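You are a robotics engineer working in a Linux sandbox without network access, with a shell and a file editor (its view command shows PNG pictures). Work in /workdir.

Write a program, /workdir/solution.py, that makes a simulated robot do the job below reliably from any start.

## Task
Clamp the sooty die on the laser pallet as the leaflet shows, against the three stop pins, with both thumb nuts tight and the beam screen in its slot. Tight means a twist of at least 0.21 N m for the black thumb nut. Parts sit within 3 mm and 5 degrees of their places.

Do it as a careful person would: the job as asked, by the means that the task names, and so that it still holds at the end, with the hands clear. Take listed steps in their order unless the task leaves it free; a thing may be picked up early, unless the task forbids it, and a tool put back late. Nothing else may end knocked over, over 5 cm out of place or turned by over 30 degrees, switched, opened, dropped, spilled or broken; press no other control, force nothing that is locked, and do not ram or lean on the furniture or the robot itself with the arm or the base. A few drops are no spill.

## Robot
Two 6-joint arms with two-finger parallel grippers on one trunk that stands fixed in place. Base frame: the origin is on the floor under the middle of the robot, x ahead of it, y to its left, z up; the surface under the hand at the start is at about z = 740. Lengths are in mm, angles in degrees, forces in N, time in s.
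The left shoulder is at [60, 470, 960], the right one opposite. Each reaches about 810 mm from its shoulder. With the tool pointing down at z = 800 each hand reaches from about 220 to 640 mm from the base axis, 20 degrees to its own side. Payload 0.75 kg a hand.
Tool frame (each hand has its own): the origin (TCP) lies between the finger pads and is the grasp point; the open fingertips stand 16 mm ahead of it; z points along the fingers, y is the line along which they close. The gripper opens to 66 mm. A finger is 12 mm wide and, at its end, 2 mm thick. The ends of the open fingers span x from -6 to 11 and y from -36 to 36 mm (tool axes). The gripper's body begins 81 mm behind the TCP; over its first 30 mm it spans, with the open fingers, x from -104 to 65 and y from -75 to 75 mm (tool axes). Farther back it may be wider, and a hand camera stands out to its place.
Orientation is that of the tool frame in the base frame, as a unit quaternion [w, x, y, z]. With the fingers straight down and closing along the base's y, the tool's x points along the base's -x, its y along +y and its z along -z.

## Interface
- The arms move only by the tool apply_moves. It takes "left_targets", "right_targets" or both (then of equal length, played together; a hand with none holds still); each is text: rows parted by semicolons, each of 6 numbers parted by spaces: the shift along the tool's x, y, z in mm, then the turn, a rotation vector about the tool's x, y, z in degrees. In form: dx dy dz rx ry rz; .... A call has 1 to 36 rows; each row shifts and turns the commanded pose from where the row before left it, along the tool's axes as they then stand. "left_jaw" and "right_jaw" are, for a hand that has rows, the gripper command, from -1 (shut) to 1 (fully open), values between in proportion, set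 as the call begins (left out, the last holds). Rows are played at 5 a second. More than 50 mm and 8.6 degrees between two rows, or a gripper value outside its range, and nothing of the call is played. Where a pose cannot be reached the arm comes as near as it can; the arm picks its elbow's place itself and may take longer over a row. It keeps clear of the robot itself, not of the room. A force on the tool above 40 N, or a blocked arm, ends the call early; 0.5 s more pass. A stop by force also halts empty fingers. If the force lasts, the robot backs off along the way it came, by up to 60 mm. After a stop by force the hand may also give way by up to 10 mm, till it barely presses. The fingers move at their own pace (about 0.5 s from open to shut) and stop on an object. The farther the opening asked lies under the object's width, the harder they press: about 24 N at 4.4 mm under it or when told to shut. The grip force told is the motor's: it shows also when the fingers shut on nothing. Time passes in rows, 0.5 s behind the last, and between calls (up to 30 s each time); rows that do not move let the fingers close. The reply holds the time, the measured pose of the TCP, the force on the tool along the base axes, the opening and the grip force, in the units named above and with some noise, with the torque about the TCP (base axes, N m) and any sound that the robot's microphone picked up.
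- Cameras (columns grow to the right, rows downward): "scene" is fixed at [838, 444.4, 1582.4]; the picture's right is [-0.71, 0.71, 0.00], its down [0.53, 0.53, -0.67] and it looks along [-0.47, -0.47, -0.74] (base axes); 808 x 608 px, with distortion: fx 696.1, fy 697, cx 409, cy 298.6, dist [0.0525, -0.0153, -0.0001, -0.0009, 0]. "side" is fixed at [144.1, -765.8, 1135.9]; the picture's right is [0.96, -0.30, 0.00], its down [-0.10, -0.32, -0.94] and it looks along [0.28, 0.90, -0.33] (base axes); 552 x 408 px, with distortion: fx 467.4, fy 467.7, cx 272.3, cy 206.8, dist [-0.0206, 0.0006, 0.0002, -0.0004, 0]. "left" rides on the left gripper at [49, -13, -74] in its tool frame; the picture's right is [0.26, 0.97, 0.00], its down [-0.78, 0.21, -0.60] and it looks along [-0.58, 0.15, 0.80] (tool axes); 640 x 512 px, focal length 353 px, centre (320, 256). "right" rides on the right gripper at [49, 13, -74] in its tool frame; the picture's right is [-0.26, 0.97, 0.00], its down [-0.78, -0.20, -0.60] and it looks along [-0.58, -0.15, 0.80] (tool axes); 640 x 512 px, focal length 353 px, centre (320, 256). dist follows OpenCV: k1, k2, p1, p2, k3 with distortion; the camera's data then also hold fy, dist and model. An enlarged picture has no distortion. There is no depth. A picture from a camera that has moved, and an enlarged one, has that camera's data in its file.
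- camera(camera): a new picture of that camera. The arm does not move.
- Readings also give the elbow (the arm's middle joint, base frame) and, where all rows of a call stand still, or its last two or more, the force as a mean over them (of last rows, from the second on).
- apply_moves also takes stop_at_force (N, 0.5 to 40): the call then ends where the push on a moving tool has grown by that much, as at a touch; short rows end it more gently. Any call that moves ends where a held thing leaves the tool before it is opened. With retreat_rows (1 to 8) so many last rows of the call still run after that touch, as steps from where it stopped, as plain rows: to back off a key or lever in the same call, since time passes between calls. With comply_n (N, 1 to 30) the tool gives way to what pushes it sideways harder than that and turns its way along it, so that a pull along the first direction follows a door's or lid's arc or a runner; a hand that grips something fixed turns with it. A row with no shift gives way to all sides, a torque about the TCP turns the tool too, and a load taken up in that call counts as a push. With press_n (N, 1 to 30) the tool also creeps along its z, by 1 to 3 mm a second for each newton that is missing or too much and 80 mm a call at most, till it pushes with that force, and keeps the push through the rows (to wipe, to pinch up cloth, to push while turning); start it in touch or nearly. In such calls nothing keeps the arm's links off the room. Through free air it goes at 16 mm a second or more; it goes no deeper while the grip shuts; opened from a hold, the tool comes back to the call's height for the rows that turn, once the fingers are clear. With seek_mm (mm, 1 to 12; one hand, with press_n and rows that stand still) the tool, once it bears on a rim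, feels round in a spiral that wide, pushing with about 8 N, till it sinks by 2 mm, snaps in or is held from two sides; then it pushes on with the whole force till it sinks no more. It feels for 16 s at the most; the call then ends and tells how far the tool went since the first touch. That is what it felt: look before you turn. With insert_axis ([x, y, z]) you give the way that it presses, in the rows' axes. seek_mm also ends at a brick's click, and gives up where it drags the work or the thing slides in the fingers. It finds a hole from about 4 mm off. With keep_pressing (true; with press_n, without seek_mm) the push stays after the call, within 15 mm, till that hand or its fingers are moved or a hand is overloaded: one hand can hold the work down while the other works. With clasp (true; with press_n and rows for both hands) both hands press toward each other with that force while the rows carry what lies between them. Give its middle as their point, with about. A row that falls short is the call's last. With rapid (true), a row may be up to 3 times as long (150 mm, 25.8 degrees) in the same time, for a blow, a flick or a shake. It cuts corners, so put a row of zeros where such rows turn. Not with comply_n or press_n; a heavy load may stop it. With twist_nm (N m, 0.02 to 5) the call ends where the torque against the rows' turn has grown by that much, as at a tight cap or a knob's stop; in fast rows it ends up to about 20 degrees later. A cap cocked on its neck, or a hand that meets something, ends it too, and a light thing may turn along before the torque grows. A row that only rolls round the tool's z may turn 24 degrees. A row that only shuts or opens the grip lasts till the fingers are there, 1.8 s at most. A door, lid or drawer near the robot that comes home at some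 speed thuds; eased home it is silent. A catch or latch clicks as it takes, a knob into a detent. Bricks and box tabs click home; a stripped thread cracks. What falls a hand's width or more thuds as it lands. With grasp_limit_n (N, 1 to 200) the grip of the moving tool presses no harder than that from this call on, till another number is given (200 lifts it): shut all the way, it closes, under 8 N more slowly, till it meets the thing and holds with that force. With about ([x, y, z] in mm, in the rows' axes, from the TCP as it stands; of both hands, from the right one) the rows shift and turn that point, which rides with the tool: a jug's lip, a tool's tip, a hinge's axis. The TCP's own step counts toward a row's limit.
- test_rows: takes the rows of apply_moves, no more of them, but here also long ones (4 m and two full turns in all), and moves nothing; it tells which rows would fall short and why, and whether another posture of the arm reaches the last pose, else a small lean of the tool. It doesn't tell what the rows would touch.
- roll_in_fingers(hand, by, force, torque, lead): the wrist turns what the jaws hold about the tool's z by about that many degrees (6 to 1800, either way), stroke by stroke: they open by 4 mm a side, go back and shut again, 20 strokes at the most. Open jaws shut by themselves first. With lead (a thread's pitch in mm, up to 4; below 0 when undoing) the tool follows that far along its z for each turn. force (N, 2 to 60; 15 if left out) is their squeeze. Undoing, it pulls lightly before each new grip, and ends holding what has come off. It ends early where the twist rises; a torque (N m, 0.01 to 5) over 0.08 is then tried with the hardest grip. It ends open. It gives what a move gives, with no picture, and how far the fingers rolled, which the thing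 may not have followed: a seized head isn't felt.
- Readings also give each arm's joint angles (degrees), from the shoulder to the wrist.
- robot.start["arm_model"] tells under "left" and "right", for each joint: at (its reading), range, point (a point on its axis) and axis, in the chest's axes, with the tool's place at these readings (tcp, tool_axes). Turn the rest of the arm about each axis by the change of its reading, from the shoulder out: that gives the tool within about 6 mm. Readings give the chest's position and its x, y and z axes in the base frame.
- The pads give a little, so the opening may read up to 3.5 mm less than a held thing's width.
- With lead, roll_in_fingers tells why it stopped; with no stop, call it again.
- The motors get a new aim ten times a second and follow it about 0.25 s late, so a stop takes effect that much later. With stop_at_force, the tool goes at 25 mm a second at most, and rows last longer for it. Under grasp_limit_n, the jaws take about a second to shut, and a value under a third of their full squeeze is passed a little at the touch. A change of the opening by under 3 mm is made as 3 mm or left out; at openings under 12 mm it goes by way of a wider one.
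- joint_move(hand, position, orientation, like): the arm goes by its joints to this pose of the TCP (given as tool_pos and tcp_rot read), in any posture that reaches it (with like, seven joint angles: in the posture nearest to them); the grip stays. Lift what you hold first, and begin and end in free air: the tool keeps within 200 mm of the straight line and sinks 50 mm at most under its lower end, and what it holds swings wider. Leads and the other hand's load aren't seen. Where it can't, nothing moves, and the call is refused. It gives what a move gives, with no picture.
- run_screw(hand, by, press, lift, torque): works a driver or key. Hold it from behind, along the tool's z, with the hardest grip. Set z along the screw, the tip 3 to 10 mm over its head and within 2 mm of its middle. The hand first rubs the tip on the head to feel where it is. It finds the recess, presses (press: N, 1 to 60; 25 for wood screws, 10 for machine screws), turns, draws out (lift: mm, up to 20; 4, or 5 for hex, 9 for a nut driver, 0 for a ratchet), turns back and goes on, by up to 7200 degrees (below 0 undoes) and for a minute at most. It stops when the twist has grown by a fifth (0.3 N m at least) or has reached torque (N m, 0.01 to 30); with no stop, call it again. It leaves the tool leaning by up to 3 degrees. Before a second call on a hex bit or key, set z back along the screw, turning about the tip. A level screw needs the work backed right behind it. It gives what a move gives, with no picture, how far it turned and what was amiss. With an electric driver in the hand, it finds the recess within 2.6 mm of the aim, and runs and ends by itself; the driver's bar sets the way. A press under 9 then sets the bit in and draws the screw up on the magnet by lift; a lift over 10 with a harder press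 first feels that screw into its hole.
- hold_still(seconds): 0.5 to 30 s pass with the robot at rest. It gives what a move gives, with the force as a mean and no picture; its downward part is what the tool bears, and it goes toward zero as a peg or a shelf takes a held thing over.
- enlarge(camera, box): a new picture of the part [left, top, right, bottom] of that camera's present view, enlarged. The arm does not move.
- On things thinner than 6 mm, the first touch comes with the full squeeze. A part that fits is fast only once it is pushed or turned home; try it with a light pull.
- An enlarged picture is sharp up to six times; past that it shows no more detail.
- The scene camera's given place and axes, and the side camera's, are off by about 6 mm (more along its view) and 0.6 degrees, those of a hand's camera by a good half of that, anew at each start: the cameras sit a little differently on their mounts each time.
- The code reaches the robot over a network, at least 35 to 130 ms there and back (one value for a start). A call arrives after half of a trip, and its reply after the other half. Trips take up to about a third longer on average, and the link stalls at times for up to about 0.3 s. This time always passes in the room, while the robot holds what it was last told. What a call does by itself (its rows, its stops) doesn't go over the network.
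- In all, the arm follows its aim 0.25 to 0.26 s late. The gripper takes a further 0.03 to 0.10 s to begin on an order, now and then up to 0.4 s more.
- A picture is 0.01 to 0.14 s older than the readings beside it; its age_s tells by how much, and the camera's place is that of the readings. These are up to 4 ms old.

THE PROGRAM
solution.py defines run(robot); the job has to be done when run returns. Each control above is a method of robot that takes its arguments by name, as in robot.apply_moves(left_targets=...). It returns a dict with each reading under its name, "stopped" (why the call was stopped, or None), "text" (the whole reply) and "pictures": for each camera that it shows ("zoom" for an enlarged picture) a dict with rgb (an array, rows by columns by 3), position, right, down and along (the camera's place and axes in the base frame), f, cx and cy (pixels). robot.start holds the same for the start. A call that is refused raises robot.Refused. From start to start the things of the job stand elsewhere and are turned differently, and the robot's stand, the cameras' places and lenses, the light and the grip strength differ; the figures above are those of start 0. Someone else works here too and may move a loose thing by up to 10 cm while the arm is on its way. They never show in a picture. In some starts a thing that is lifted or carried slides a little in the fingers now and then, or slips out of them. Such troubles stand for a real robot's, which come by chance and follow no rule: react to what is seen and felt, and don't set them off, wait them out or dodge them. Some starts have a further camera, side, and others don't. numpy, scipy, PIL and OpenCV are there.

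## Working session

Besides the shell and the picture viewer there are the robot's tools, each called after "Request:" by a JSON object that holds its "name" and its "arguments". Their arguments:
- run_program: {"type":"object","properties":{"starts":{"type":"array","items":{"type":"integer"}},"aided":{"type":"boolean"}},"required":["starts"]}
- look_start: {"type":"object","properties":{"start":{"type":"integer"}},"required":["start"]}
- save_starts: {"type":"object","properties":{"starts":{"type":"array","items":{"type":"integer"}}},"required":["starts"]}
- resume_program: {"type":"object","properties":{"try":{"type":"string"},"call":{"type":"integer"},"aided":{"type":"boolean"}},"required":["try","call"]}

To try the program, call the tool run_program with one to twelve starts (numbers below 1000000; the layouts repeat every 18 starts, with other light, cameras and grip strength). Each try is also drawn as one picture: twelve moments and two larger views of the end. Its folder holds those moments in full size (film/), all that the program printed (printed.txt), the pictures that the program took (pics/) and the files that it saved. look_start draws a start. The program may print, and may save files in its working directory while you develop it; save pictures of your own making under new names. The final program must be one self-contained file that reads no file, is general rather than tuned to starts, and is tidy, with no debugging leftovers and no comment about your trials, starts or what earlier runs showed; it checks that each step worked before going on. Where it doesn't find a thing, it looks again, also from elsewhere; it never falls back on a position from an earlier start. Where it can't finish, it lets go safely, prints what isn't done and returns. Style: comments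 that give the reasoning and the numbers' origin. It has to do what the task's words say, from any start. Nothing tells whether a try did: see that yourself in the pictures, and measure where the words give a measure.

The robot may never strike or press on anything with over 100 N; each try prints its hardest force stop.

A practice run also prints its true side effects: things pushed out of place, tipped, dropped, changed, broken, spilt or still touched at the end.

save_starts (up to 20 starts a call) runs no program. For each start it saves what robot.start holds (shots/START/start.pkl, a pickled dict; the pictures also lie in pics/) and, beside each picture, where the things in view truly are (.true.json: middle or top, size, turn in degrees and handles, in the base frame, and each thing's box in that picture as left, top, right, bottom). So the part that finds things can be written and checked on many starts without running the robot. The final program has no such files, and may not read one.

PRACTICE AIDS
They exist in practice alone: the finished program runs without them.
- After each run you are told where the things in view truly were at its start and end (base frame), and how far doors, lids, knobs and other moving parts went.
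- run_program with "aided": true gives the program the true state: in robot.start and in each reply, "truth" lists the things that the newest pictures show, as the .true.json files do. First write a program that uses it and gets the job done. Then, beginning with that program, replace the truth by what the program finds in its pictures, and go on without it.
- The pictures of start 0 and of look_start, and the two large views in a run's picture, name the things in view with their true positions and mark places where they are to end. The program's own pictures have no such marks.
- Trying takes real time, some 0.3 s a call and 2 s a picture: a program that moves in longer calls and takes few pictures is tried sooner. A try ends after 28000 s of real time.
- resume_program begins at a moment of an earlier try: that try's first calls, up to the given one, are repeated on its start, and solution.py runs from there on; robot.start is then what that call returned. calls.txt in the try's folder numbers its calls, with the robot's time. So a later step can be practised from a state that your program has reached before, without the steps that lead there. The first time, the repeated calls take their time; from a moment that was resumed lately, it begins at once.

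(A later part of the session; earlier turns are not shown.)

```bash
cd /workdir; for s in 56 74 82; do echo "== $s"; grep -E "MOVE|TROUBLE|PLACED|LOOK|candidate|measure" runs/021_start$s/notes.txt | sed 's/ on the pallet//' | cut -c1-140 | grep -B2 -A5 TROUBLE; done
```

```text
== 56
  555   68 MOVE left stop pin 16.78 the stop pin at (-100, 140) [ 80.47 269.3   -2.02] [ 40.33  60.55  60.04 -48.36  78.78 122.4 ] [ 63.81  
  566   69 measure stop pin 0.53 184 [ 0.63 -0.35  0.98  0.54 -0.02 -0.  ] [ 81.1  269.65  -3.  ]
  566   70 TROUBLE the stop pin is not where it was
  580   70 LOOK left [ 80.47 269.3    0.  ] ['stop pin']
  583   71 candidate stop pin 0.68 0.95 276 [ 81.23 269.09 -13.06] [-0.  0.  1.]
  583   71 MOVE left stop pin 0.55 the stop pin at (0, 50) [ 81.23 269.09 -13.  ] [19.88 57.22 52.25  9.96 77.52 50.03] [ 43.19  57.3   48.1
  592   72 measure stop pin 0.99 275 [-0.45 -0.04  0.9   0.26  0.14 -0.  ] [ 80.78 269.05 -12.1 ]
  598   73 measure stop pin 0.92 276 [-0.28 -0.33  0.89  0.33  0.2  -0.  ] [ 80.5  268.72 -12.11]
== 74
  587   70 MOVE left stop pin 16.78 the stop pin at (-100, 140) [ 80.93 269.34  -2.05] [ 40.25  60.92  59.49 -48.42  78.99 122.26] [ 63.64  
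  599   71 measure stop pin 0.51 174 [ 0.28 -0.58  1.07  0.71  0.17 -0.  ] [ 81.21 269.92  -3.12]
  599   71 TROUBLE the stop pin is not where it was
  614   72 LOOK left [ 80.93 269.34   0.  ] ['stop pin']
  616   73 candidate stop pin 0.62 0.94 274 [ 81.26 269.03 -13.21] [-0.  0.  1.]
  617   73 MOVE left stop pin 0.63 the stop pin at (0, 50) [ 81.26 269.03 -13.  ] [20.   57.51 51.82  9.71 77.63 50.36] [ 43.21  57.87  47.1
  625   74 measure stop pin 0.96 263 [-0.13 -0.12  1.15  0.28  0.17 -0.  ] [ 81.14 268.9  -11.85]
  632   75 measure stop pin 0.92 271 [-0.17  0.03  1.36  0.34  0.19 -0.  ] [ 80.97 268.94 -11.64]
--
 1055  107 measure heel post 0.83 369 [ 0.2   0.    0.73  0.12  0.07 -0.  ] [-21.29 336.36  -4.77]
 1062  108 measure heel post 0.90 435 [-0.34  0.34  0.74  0.1   0.12 -0.  ] [-21.63 336.7   -4.76]
 1069  108 TROUBLE the left arm was stopped: stopped in row 4 (left hand): the held thing left the tool; the commanded pose is now the measu
 1083  110 LOOK left [-21.07 335.84   0.  ] ['heel post']
 1092  114 candidate heel post 0.47 0.91 365 [-20.39 363.05 -21.75] [ 0.1  1.  -0. ]
 1093  115 MOVE left heel post 2.59 the heel post at (0, 100) [ 72.55 377.5   -5.5 ] [ 10.46  38.33  88.64   8.84  44.8  -31.67] [ 39.34  53
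 1103  116 measure heel post 0.92 442 [ 0.44 -0.75 -0.07  0.21  0.06 -0.  ] [ 72.98 376.75  -5.57]
 1111  118 measure heel post 0.90 427 [-0.25  0.28  0.25  0.17  0.08 -0.  ] [ 72.74 377.03  -5.25]
== 82
  606   68 MOVE left stop pin 12.42 the stop pin at (-124, 80) [107.7  177.15 -23.98] [21.22 61.29 46.06  0.57 73.84 19.31] [ 47.52  32.82 1
  615   69 measure stop pin 0.00 0 [ 0.  0.  0.  0. -0. -0.] [107.7  177.15 -23.98]
  615   69 TROUBLE the stop pin is not where it was
  631   70 LOOK left [107.7  177.15   0.  ] ['stop pin']
  633   70 candidate stop pin 0.60 0.89 353 [149.29 135.42 -24.58] [ 0.99 -0.1   0.  ]
  635   72 MOVE left stop pin 13.97 the stop pin at (-124, 70) [149.29 135.42 -23.98] [25.74 58.23 54.74 -8.51 49.68 23.14] [ 40.76  29.19 1
  645   73 measure stop pin 0.80 261 [-0.82 -0.24  0.52 -0.04  0.78 -0.  ] [149.84 135.6  -24.79]
  652   74 measure stop pin 0.72 286 [-0.2   0.15  0.3  -0.03 -0.47 -0.  ] [150.13 135.42 -24.07]
--
  776   82 MOVE left rest bar 1.63 the rest bar at (0, 24) [-80.5 315.2 -19.4] [  -0.1    23.59  122.97   29.01   39.08 -112.53] [ 47.19  41
  787   83 measure rest bar 0.76 158 [ 7.57 -4.77  2.13  1.02 -0.38 -1.74] [-84.95 307.35 -17.6 ]
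  787   83 TROUBLE the rest bar lies otherwise than thought
  797   83 MOVE left rest bar 1.98 the rest bar at (0, 24) [ -7.73 296.19  -9.24] [ 20.96  40.01  88.12 -15.31  68.28 129.99] [ 47.18  41.62
  807   84 measure rest bar 0.89 193 [ 0.07  0.19 -0.34 -3.74  0.43  0.39] [ -7.95 296.21  -9.56]
  813   85 measure rest bar 0.92 199 [-0.36  0.09  0.03  0.06  0.1  -0.06] [ -7.96 295.84  -9.59]
  827   86 measure rest bar 0.89 114 [0.22 0.49 0.21 1.52 0.22 0.08] [ 0.52 25.12 42.8 ]
  866   88 measure rest bar 0.81 154 [-0.08 -0.01 -0.49  0.69  1.11 -0.89] [-0.08 23.99  5.01]
--
  874   89 measure rest bar 0.76 158 [ 0.12 -0.33 -0.26 -2.48 -4.96 -0.48] [-85.28 307.23 -17.85]
  883   90 measure rest bar 0.71 170 [-0.34 -0.03  4.97 -0.09  3.36  0.03] [-85.09 308.   -12.93]
  883   90 TROUBLE the rest bar lies otherwise than thought
  892   90 MOVE left rest bar 1.10 the rest bar at (0, -24) [-85.09 308.   -12.93] [ 18.28  24.39 117.83  -9.93  44.89 -65.67] [  47.28   54
  901   92 measure rest bar 0.97 136 [-2.78 -1.34  0.22  0.6   0.6   0.43] [-86.41 310.79 -12.73]
  907   93 measure rest bar 0.79 164 [ 0.13  0.75  0.23  0.15 -0.65  0.03] [-85.65 310.66 -12.5 ]
  920   94 measure rest bar 0.87 105 [ 1.08  1.37 -0.77 -2.62 -4.67 -1.17] [ -1.35 -24.58  43.38]
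  955   96 measure rest bar 0.76 149 [ 0.5   0.17 -0.07 -2.7  -0.4  -0.39] [ -0.5  -24.17   5.43]
```

```bash
cd /workdir; cat mk.sh; wc -l src/*; cat src/00_head.py src/01_note.py src/10_geom.py
```

```text
#!/bin/bash
cat src/*.py $1 > solution.py
     9 src/00_head.py
    40 src/01_note.py
   237 src/10_geom.py
   294 src/20_view.py
   219 src/25_kit.py
   123 src/30_chain.py
   165 src/35_site.py
   203 src/40_arm.py
   140 src/45_hand.py
    94 src/50_find.py
   228 src/60_plan.py
   363 src/70_work.py
   203 src/80_job.py
  2318 total
import copy
import functools
import itertools

import cv2
import numpy as np
from scipy.spatial import ConvexHull
from scipy.spatial.transform import Rotation

import time as _time
np.set_printoptions(precision=2, suppress=True, linewidth=200)
_T0 = _time.time()
cv2.setNumThreads(1)
def note(*a):
    with open('notes.txt', 'a') as f:
        print('%5.0f %4.0f' % (_time.time() - _T0, _time.process_time()), *[('%.2f' % x if isinstance(x, (float, np.floating)) else x) for x in a], file=f)
def snap(name, view, items, others=()):
    im = view.rgb[:, :, ::-1].copy()
    for sh, T in items:
        pts, n = visible_edges(view, sh, T, others)
        if len(pts):
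            px = view.project(pts); o, _ = edge_peaks(view, px, n, 3)
            for u, g in zip(px, np.abs(o).min(1) < 1):
                cv2.circle(im, tuple(np.rint(u).astype(int).tolist()), 1, (0, 255, 0) if g else (255, 0, 255), -1)
    snap.n = getattr(snap, 'n', 0) + 1
    cv2.imwrite('s%03d_%s.jpg' % (snap.n, name.replace(' ', '_')), im); note('snap', snap.n, name)
import pickle as _pickle, io as _io
class Counting:
    def __init__(s, robot, n=0): s.r, s.n, s.start, s.Refused = robot, n, robot.start, robot.Refused
    def __getattr__(s, k):
        f = getattr(s.r, k)
        def g(**a):
            out = f(**a); s.n += 1; s.t = out.get('t', getattr(s, '_t', 0)); s._t = s.t; return out
        return g
    _t = 0
def _named():
    d = {k: v for k, v in globals().items() if isinstance(v, (Kind, Shape)) or isinstance(v, type) and v.__module__ == Kind.__module__}
    d.update({'SEAT%d' % i: x for i, x in enumerate(SEATS)}); return d
def checkpoint(job):
    names = {id(v): k for k, v in _named().items()}; robot = job.hands[0].robot; names[id(robot)] = 'robot'
    class P(_pickle.Pickler):
        def persistent_id(s, o): return names.get(id(o))
    with open('state%04d.pkl' % robot.n, 'wb') as f: P(f, 2).dump(job)
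    note('CHECKPOINT', robot.n, robot._t)
def restore(data, robot):
    names = dict(_named(), robot=Counting(robot))
    class U(_pickle.Unpickler):
        def persistent_load(s, k): return names[k]
    return U(_io.BytesIO(data)).load()
# ---------------------------------------------------------------------------
# Poses. Lengths are in mm, angles in degrees; a pose is a 4 x 4 matrix.
# ---------------------------------------------------------------------------

DEG = np.pi / 180
UP = np.array([0.0, 0.0, 1.0])


def rot_x(a):
    c, s = np.cos(a * DEG), np.sin(a * DEG)
    return np.array([[1, 0, 0], [0, c, -s], [0, s, c]])


def rot_y(a):
    c, s = np.cos(a * DEG), np.sin(a * DEG)
    return np.array([[c, 0, s], [0, 1, 0], [-s, 0, c]])


def rot_z(a):
    c, s = np.cos(a * DEG), np.sin(a * DEG)
    return np.array([[c, -s, 0], [s, c, 0], [0, 0, 1]])


def rot_vec(v):
    return cv2.Rodrigues(np.asarray(v, float) * DEG)[0]


def vec_rot(R):
    return Rotation.from_matrix(R).as_rotvec() / DEG


def pose(R=None, p=(0, 0, 0)):
    T = np.eye(4)
    if R is not None:
        T[:3, :3] = R
    T[:3, 3] = p
    return T


def shift(x=0.0, y=0.0, z=0.0):
    return pose(None, (x, y, z))


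def inv(T):
    return pose(T[:3, :3].T, -T[:3, :3].T @ T[:3, 3])


def apply(T, points):
    """The points moved by the pose T; with a stack of poses, by each of them."""
    if T.ndim > 2:
        return points @ np.swapaxes(T[..., :3, :3], -1, -2) + T[..., None, :3, 3]
    return np.asarray(points, float) @ T[:3, :3].T + T[:3, 3]


def step_between(A, B):
    """The shift and the rotation vector, in A's axes, that lead from A to B."""
    d = inv(A) @ B
    return np.r_[d[:3, 3], vec_rot(d[:3, :3])]


def stepped(A, step):
    return A @ pose(rot_vec(step[3:]), step[:3])


def turned_about(R, point):
    return pose(R, point - R @ point)


def norm(v):
    return np.sqrt(np.einsum("...i,...i", v, v, dtype=float))


def unit(v):
    return np.asarray(v, float) / np.maximum(norm(v), 1e-9)[..., None]


def angle_between(a, b):
    return np.arccos(np.clip(unit(a) @ unit(b), -1, 1)) / DEG


def pointing_down(azimuth, tilt=0.0, roll=0.0):
    """A tool that leans out towards azimuth by tilt; at roll 0 its camera looks that way too."""
    return rot_z(azimuth) @ rot_y(-tilt) @ rot_z(roll) @ rot_y(180)


def heading(v):
    return np.arctan2(v[1], v[0]) / DEG


def wrap(a, period=360):
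    return (a + period / 2) % period - period / 2


def shortest_turn(a, b):
    """The least rotation that takes the direction a to the direction b."""
    axis = np.cross(a, b)
    if norm(axis) < 1e-8:
        axis = np.cross(a, (0.6, 0.48, 0.64))
    return rot_vec(unit(axis) * angle_between(a, b))


# ---------------------------------------------------------------------------
# Shapes: convex solids, which hide things and can be hit, and the edges that
# a camera can see on them.
# ---------------------------------------------------------------------------

class Solid:
    """A convex body, kept as the planes n.x <= d and a ball round it."""

    def __init__(self, corners):
        corners = np.asarray(corners, float)
        planes = np.unique(ConvexHull(corners).equations.round(5), axis=0)
        self.n, self.d = planes[:, :3], -planes[:, 3]
        self.corners = corners
        self.middle = (corners.min(0) + corners.max(0)) / 2
        self.radius = norm(corners - self.middle).max()

    def distance(self, points):
        """Signed distance; near corners it errs on the small, safe side."""
        return (points @ self.n.T - self.d).max(-1)

    def skin(self, spacing):
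        """The corners, and points about that far apart all over the faces."""
        points = []
        for triangle in self.corners[ConvexHull(self.corners).simplices]:
            n = int(2 * norm(triangle - np.roll(triangle, 1, 0)).max() / spacing) + 1
            points.append(np.array([(i, j, n - i - j) for i in range(n + 1) for j in range(n + 1 - i)]) @ triangle / n)
        points = np.vstack(points)
        return np.vstack([self.corners, points[np.unique(np.rint(points / spacing), axis=0, return_index=True)[1]]])

    def hides(self, points, eye, grow):
        """Which points lie in or behind the body, grown by so many mm, as seen from eye."""
        ray, to_middle = points - eye, self.middle - eye
        reach = self.radius + 2 * max(grow, 0)
        hidden = ray @ to_middle > norm(ray) * np.sqrt(max(to_middle @ to_middle - reach ** 2, 0))
        hidden |= to_middle @ to_middle < reach ** 2
        if hidden.any():
            rate = self.n @ ray[hidden].T
            rate[rate == 0] = 1e-9
            t = (self.d + grow - self.n @ eye)[:, None] / rate
            hidden[hidden] = np.where(rate < 0, t, 0).max(0, initial=0) < np.where(rate > 0, t, 1).min(0, initial=1)
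        return hidden


def box_corners(low, high):
    return np.array(list(itertools.product(*zip(low, high))), float)


class Shape:
    def __init__(self, pitch=1.0):
        self.pitch = pitch      # spacing of the edge points
        # A true pose has 0.7 to 1 of the edge points on a picture's edges, a false one about 0.4 at most.
        self.least_share = 0.55
        self.solids = []
        self.walls = []         # round walls, whose outline depends on the view
        self.edges = np.zeros((0, 4, 3))   # point, tangent, normals of both faces

    def _add(self, *columns):
        self.edges = np.vstack([self.edges, np.stack(np.broadcast_arrays(*columns), 1)])

    def line(self, a, b, face_a=UP, face_b=UP):
        a, b = np.array(a, float), np.array(b, float)
        n = max(int(norm(b - a) / self.pitch), 2)
        u = np.linspace(0, 1, n + 2)[1:-1, None]
        self._add(a + u * (b - a), unit(b - a), np.array(face_a, float), np.array(face_b, float))
        return self

    def circle(self, centre, radius, face_a=(0, 1), face_b=(0, 1)):
        """The faces' normals are given as (outward, upward)."""
        a = np.linspace(0, 2 * np.pi, max(int(7 * radius / min(self.pitch, 1)), 16), endpoint=False)
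        out = np.c_[np.cos(a), np.sin(a), 0 * a]
        self._add(centre + radius * out, np.cross(UP, out),
                  face_a[0] * out + face_a[1] * UP, face_b[0] * out + face_b[1] * UP)
        return self

    def rectangle(self, low, high, z):
        c = [(low[0], low[1], z), (high[0], low[1], z), (high[0], high[1], z), (low[0], high[1], z)]
        for i in range(4):
            self.line(c[i - 1], c[i])
        return self

    def block(self, low, high):
        self.solids.append(Solid(box_corners(low, high)))
        return self

    def box(self, low, high, rounding=0.0):
        """A box and its twelve edges. A rounded edge is seen 0.3 of its radius inside."""
        ends, axes = np.array([low, high], float), np.eye(3)
        for k in range(3):
            i, j = (k + 1) % 3, (k + 2) % 3
            for u, v in itertools.product((0, 1), repeat=2):
                a, b = ends.copy()
                a[i] = b[i] = ends[u, i] - (2 * u - 1) * 0.3 * rounding
                a[j] = b[j] = ends[v, j] - (2 * v - 1) * 0.3 * rounding
                self.line(a, b, axes[i] * (2 * u - 1), axes[j] * (2 * v - 1))
        return self.block(ends[0] + 0.3 * rounding, ends[1] - 0.3 * rounding)

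    def lathe(self, profile, at=(0, 0, 0)):
        """A convex body of revolution; profile is its (radius, z) from the foot up."""
        profile, at = np.array(profile, float), np.array(at, float)
        slope = unit(np.diff(profile, axis=0))
        faces = [(0, -1)] + [(dz, -dr) for dr, dz in slope] + [(0, 1)]
        for k, (r, z) in enumerate(profile):
            self.circle(at + z * UP, r, faces[k], faces[k + 1])
        for (r0, z0), (r1, z1) in zip(profile, profile[1:]):
            if r0 == r1:
                self.walls.append((at, r0, z0, z1))
        a = np.linspace(0, 2 * np.pi, 16, endpoint=False)
        self.solids.append(Solid(np.vstack([at + np.c_[r * np.cos(a), r * np.sin(a), 0 * a + z]
                                            for r, z in profile])))
        return self

    def hides(self, points, eye, grow):
        hidden = np.zeros(len(points), bool)
        for solid in self.solids:
            hidden |= solid.hides(points, eye, grow)
        return hidden

    def distance(self, points):
        return np.min([solid.distance(points) for solid in self.solids], axis=0)

    def outline(self, eye):
        """The edge points that are seen from eye, and their tangents, in the shape's frame."""
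        sight = unit(eye - self.edges[:, 0])
        facing = np.maximum(*np.einsum("ni,nfi->fn", sight, self.edges[:, 2:]))
        points, tangents = [self.edges[facing > 0.05, 0]], [self.edges[facing > 0.05, 1]]
        for at, r, z0, z1 in self.walls:
            off = (eye - at)[:2]
            if norm(off) > 1.5 * r:
                z = np.linspace(z0, z1, int((z1 - z0) / min(self.pitch, 1)) + 3)[1:-1]
                for side in (-1, 1):
                    a = np.arctan2(off[1], off[0]) + side * np.arccos(r / norm(off))
                    points.append(at + np.c_[0 * z + r * np.cos(a), 0 * z + r * np.sin(a), z])
                    tangents.append(np.tile(UP, (len(z), 1)))
        points, tangents = np.vstack(points), np.vstack(tangents)
        seen = ~self.hides(points, eye, -0.12)
        return points[seen], tangents[seen]
```

```bash
cd /workdir; cat src/20_view.py
```

```text
# ---------------------------------------------------------------------------
# Pictures, and the fit of a shape's edges to them.
# ---------------------------------------------------------------------------

class View:
    """A picture without distortion, the camera's pose, and the fingers in front of it."""

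    def __init__(self, picture, camera=None):
        rgb = np.asarray(picture["rgb"], np.uint8)
        self.f, self.centre = float(picture["f"]), np.array([picture["cx"], picture["cy"]], float)
        if picture.get("dist") is not None:
            K = np.array([[self.f, 0, self.centre[0]], [0, self.f, self.centre[1]], [0, 0, 1]])
            lens = K.copy()
            lens[1, 1] = picture.get("fy", self.f)
            rgb = cv2.undistort(rgb, lens, np.asarray(picture["dist"], float), None, K)
        self.rgb = rgb
        self.size = np.array(rgb.shape[1::-1])
        self.smooth = cv2.GaussianBlur(rgb.astype(np.float32), (0, 0), 0.7)
        axes = np.array([picture["right"], picture["down"], picture["along"]], float).T
        self.stated = pose(Rotation.from_matrix(axes).as_matrix(), picture["position"])
        self.camera = self.stated if camera is None else camera
        self.fingers = []       # (shape, pose in the camera's frame)
        self.gain = np.ones(3)  # of red, green and blue, to make up for the light
        self._edges = {}

    def project(self, points):
        p = apply(inv(self.camera), points)
        return p[..., :2] / np.maximum(p[..., 2:], 1e-3) * self.f + self.centre - PIXEL_MIDDLE

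    def rays(self, pixels):
        p = (np.asarray(pixels, float) + PIXEL_MIDDLE - self.centre) / self.f
        return np.concatenate([p, np.ones(p.shape[:-1] + (1,))], -1) @ self.camera[:3, :3].T

    def on_level(self, pixels, z):
        rays, eye = self.rays(pixels), self.camera[:3, 3]
        return eye + rays * ((z - eye[2]) / np.minimum(rays[..., 2:], -1e-3))

    def inside(self, pixels, margin=2):
        return ((pixels >= margin) & (pixels < self.size - 1 - margin)).all(-1)

    def sees(self, points, others=(), grow=1.0):
        """Which points are in the picture, hidden neither by the fingers nor by the others."""
        points = np.atleast_2d(points)
        seen = self.inside(self.project(points), 3)
        covers = [(s, self.camera @ T, 1.0) for s, T in self.fingers] + [(s, T, grow) for s, T in others]
        for shape, T, extra in covers:
            if seen.any():
                back = inv(T)
                seen[seen] = ~shape.hides(apply(back, points[seen]), apply(back, self.camera[:3, 3]), extra)
        return seen

    def scale(self, point):
        """Pixels to the millimetre at a world point."""
        return self.f / max(apply(inv(self.camera), point)[2], 1)

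    def cover(self, things):
        """A mask of the pixels in which these (shape, world pose) lie."""
        mask = np.zeros(self.rgb.shape[:2], np.uint8)
        for shape, T in things:
            for solid in shape.solids:
                corners = apply(T, solid.corners)
                if apply(inv(self.camera), corners)[:, 2].max() > 0:
                    pixels = np.clip(self.project(corners), -2e4, 2e4).astype(np.int32)
                    cv2.fillConvexPoly(mask, cv2.convexHull(pixels), 1)
        return mask > 0

    def clear(self):
        """The pixels that the fingers leave free."""
        return ~self.cover([(shape, self.camera @ T) for shape, T in self.fingers])

    def without(self, things):
        """The same picture, with the pixels of these things left out of searches."""
        view = copy.copy(self)
        view.clear, view._edges = self.clear & ~self.cover(things), {}
        return view

    def hsv(self):
        return cv2.cvtColor(np.minimum(self.smooth * self.gain / 255, 1).astype(np.float32), cv2.COLOR_RGB2HSV)

    def edges(self, blur):
        """For each of WAYS directions, how clearly each pixel lies on an edge across it: 0 to 1."""
        if blur not in self._edges:
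            soft = cv2.GaussianBlur(self.smooth, (0, 0), blur)
            gx, gy = (cv2.Sobel(soft, cv2.CV_32F, i, 1 - i, scale=blur * 2.5 / 8) for i in (1, 0))
            xx, xy, yy = (cv2.transform(g, np.full((1, 3), 1 / 3)) for g in (gx * gx, gx * gy, gy * gy))
            total = xx + yy + 1e-6
            strength = 255 * total / (total + 12.0 ** 2) * self.clear      # a step of 12 grey levels counts half
            strength[[0, -1]] = strength[:, [0, -1]] = 0
            cos, sin = (xx - yy) / (2 * total), xy / total
            self._edges[blur] = np.array([
                (np.square(np.square(cv2.addWeighted(cos, np.cos(2 * a), sin, np.sin(2 * a), 0.5))) * strength)
                .astype(np.uint8) for a in np.arange(WAYS) * np.pi / WAYS])
        return self._edges[blur]

    def index(self, points, shifts=None):
        """Where in the flattened picture the points fall, or the points moved by each of the shifts."""
        p = apply(inv(self.camera), points).astype(np.float32)
        x, y, z = p[..., 0], p[..., 1], p[..., 2]
        if shifts is not None:
            s = (shifts @ self.camera[:3, :3]).astype(np.float32)
            x, y, z = x + s[:, :1], y + s[:, 1:2], z + s[:, 2:]
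        scale = np.float32(self.f) / np.maximum(z, 1)
        column, row = (np.clip(v * scale + np.float32(c), 0, n - 1).astype(np.int32)
                       for v, c, n in zip((x, y), self.centre, self.size))
        return row * np.int32(self.size[0]) + column

    def colours(self, pixels):
        pixels = np.asarray(pixels, np.float32)
        flat = pixels.reshape(len(pixels), -1, 2)
        found = cv2.remap(self.smooth, flat, None, cv2.INTER_LINEAR, borderMode=cv2.BORDER_REPLICATE)
        return found.reshape(pixels.shape[:-1] + (3,))


PIXEL_MIDDLE = 0.5      # cx and cy count from the picture's corner, arrays from a pixel's middle
WAYS = 16
FAINT_EDGE = 2.0        # grey levels a pixel; the cameras' grain stays under it


def visible_edges(view, shape, T, others=(), spacing=3.0):
    """Edge points of the shape at T, about spacing pixels apart, and their normals in the picture.

    With others=None, points count even where they are hidden or outside the picture.
    """
    points, tangents = shape.outline(apply(inv(T), view.camera[:3, 3]))
    points, tangents = apply(T, points), tangents @ T[:3, :3].T
    pixels = view.project(points)
    along = view.project(points + 0.05 * tangents) - pixels
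    stretch = norm(along) / 0.05 * min(shape.pitch, 1.5)
    keep = np.diff(np.floor(np.r_[0, np.cumsum(np.minimum(stretch / spacing, 1))])) > 0
    if keep.any() and others is not None:
        keep[keep] = view.sees(points[keep], others)
    return points[keep], unit(along[keep])[:, ::-1] * (1, -1)


def pixel_jacobian(view, points, pivot):
    """Pixels per mm and per degree of a small motion about the pivot pose, along its axes."""
    p = apply(inv(view.camera), points)
    lens = np.zeros((len(p), 2, 3))
    lens[:, 0, 0] = lens[:, 1, 1] = view.f / p[:, 2]
    lens[:, :, 2] = -view.f * p[:, :2] / p[:, 2:] ** 2
    axes = pivot[:3, :3].T
    motion = np.concatenate([np.broadcast_to(axes, (len(p), 3, 3)),
                             np.cross(axes, (points - pivot[:3, 3])[:, None]) * DEG], 1)
    return lens @ view.camera[:3, :3].T @ motion.transpose(0, 2, 1)


def edge_peaks(view, pixels, normals, reach):
    """Along each normal: the offsets of the colour steps found there, and their steepness."""
    s = np.arange(-reach - 2, reach + 3, dtype=float)
    tangents = normals[:, ::-1] * (-1, 1)
    grid = (pixels[:, None, None] + s[None, :, None, None] * normals[:, None, None]
            + np.array([-1.3, 0, 1.3])[None, None, :, None] * tangents[:, None, None])
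    profile = view.colours(grid).mean(2)
    steep = norm(profile[:, 2:] - profile[:, :-2]) / (2 * np.sqrt(3))
    a, b, c = steep[:, :-2], steep[:, 1:-1], steep[:, 2:]
    peak = (b > a) & (b >= c) & (b > FAINT_EDGE)
    offsets = s[2:-2] + 0.5 * (a - c) / np.minimum(a - 2 * b + c, -1e-6)
    return np.where(peak, offsets, 1e3), np.where(peak, b, 0)


class Fit:
    """The result of a fit: the pose, the share of edge points that lie on edges, their number."""

    def __init__(self, T, share=0.0, count=0, spread=None, least_share=1.0):
        self.pose, self.share, self.count = T, share, count
        self.spread = np.eye(6) * 1e4 if spread is None else spread
        self.merit = count - 0.5 * (count / max(share, 1e-9) - count)      # hits less half the misses
        # Where little of a thing shows, that little has to fit well.
        self.good = share > least_share and count > 40 or share > 0.9 and count > 15


def fit_edges(views, shape, T, doubt, others=(), pivot=None, reaches=(8, 4, 2), anchor=None):
    """Move the shape from T until its edges lie on the pictures' edges.

    doubt is the standard deviation of the pose anchor (T if left out), along and about the
    axes of the pose pivot (the anchor itself if left out); it holds what the pictures leave open.
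    """
    anchor = T if anchor is None else anchor
    pivot = anchor if pivot is None else pivot
    prior = np.diag(np.asarray(doubt, float) ** -2.0)
    to_anchor = inv(pivot) @ anchor
    result = Fit(T)
    for reach in reaches:
        frame = T @ inv(to_anchor)
        away = step_between(pivot, frame)
        rows, offsets, weights = [], [], []
        for view in views:
            points, normals = visible_edges(view, shape, T, others)
            if len(points):
                o, steep = edge_peaks(view, view.project(points), normals, int(reach) + 1)
                rows.append(np.einsum("ni,nij->nj", normals, pixel_jacobian(view, points, frame)))
                offsets.append(o)
                weights.append(steep / (steep + 3 * FAINT_EDGE))
        if sum(map(len, rows)) < 8:
            return Fit(T)
        J, offsets, weights = np.vstack(rows), np.vstack(offsets), np.vstack(weights)
        x = np.zeros(6)
        for width in np.geomspace(reach * 0.7, max(reach * 0.25, 0.6), 7):
            # Each point is drawn to the steps near it, softly at first and then only to the nearest.
            miss = offsets - (J @ x)[:, None]
            pull = weights * np.exp(-0.5 * np.minimum((miss / width) ** 2, 60))
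            total = pull.sum(1)
            aim = (pull * miss).sum(1) / np.maximum(total, 1e-9)
            # Neighbouring points err together: about eight of them count as one.
            w = total / (total + 0.15) / (8 * max(width, 0.5) ** 2)
            information = J.T @ (J * w[:, None]) + prior
            x += np.linalg.solve(information, J.T @ (w * aim) - prior @ (away + x))
        T = stepped(frame, x) @ to_anchor
        on_edge = np.abs(offsets - (J @ x)[:, None]).min(1) < 1.0
        result = Fit(T, on_edge.mean(), int(on_edge.sum()), np.linalg.inv(information), shape.least_share)
    return result


def edge_score(view, index, normals, blur):
    """How well each row of pixels lies on edges across the normals: 0 to 1."""
    way = np.rint(np.arctan2(normals[:, 1], normals[:, 0]) / np.pi * WAYS).astype(np.int32) % WAYS
    return view.edges(blur).take(index + way * np.int32(view.size.prod())).sum(-1) / (255 * len(normals))


def search_edges(view, shape, T, doubt, others=(), pivot=None, tries=4):
    """Poses within the doubt of T that match the picture best, by a narrowing random search."""
    pivot = T if pivot is None else pivot
    points, normals = visible_edges(view, shape, T, others, spacing=5.0)
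    if len(points) < 8:
        return [T]
    pick = np.linspace(0, len(points) - 1, min(len(points), 200)).astype(int)
    points, normals = points[pick], normals[pick]
    local = apply(inv(pivot), points)
    doubt = np.asarray(doubt, float)
    J = pixel_jacobian(view, points, pivot) * doubt
    gram = np.einsum("nij,nik->jk", J, J) / len(J)
    gains, modes = np.linalg.eigh(gram)
    gains = np.sqrt(np.maximum(gains, 1e-9))      # pixels moved by one deviation of each mode
    rng = np.random.default_rng(0)
    seeds, blur = np.zeros((1, 6)), float(np.clip(np.ceil(gains[-1] / 7), 1, 8))
    spread, number = np.ones(6) * 1.2, 4000
    while True:
        z = seeds[np.arange(number) % len(seeds)] + rng.normal(size=(number, 6)) * spread
        z[:len(seeds)] = seeds
        x = z @ modes.T * doubt
        turns = Rotation.from_rotvec(x[:, 3:] * DEG).as_matrix()
        moved = apply(pivot, local @ turns.transpose(0, 2, 1) + x[:, None, :3])
        score = edge_score(view, view.index(moved), normals, blur) - 0.004 * (z * z).sum(1)
        best = []
        rest = np.argsort(-score)[:400]
        while len(rest) and len(best) < 12:
            best.append(rest[0])
            rest = rest[norm((z[rest] - z[rest[0]]) * gains) > 1.5 * blur]
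        seeds = z[best]
        if blur == 1 and number < 4000:
            return [stepped(pivot, x[k]) @ inv(pivot) @ T for k in best[:tries]]
        spread, number = np.minimum(1.2 * blur / gains, 0.7), 1800
        blur = max(float(np.floor(blur * 0.65)), 1.0)


def locate(views, shape, T, doubt, others=(), pivot=None, tries=3):
    """Search round T in the first view, then fit in all of them; the best fit wins."""
    fits = [fit_edges(views, shape, start, doubt, others, pivot, (5, 3, 2), T)
            for start in [T] + search_edges(views[0], shape, T, doubt, others, pivot, tries)]
    return max(fits, key=lambda fit: fit.merit)


def grid(xs, ys, zs=(0,)):
    return np.array(list(itertools.product(xs, ys, zs)), float)


def scan(view, shape, turns, places, blur, count=60):
    """The edge score of the shape for each of the turns (rows) at each of the places (columns)."""
    scores = np.zeros((len(turns), len(places)))
    # Within a cell of 80 mm the camera sees about the same outline.
    cells = np.unique(np.floor((places - places.min(0))[:, :2] / 80), axis=0, return_inverse=True)[1].ravel()
    for cell in np.unique(cells):
        here = places[cells == cell]
        middle = here.mean(0)
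        for k, R in enumerate(turns):
            points, normals = visible_edges(view, shape, pose(R, middle), None, 2.0)
            if len(points):
                pick = np.linspace(0, len(points) - 1, count).astype(int)
                index = view.index(points[pick], here - middle)
                scores[k, cells == cell] = edge_score(view, index, normals[pick], blur)
    return scores


def best_poses(scores, turns, places, apart, number):
    """The best of a scan, each at least so far from the better ones, as (score, pose)."""
    best, turn = scores.max(0), scores.argmax(0)
    found = []
    while len(found) < number and best.max() > 0:
        k = best.argmax()
        found.append((best[k], pose(turns[turn[k]], places[k])))
        best[norm((places - places[k])[:, :2]) < apart] = 0
    return found
```

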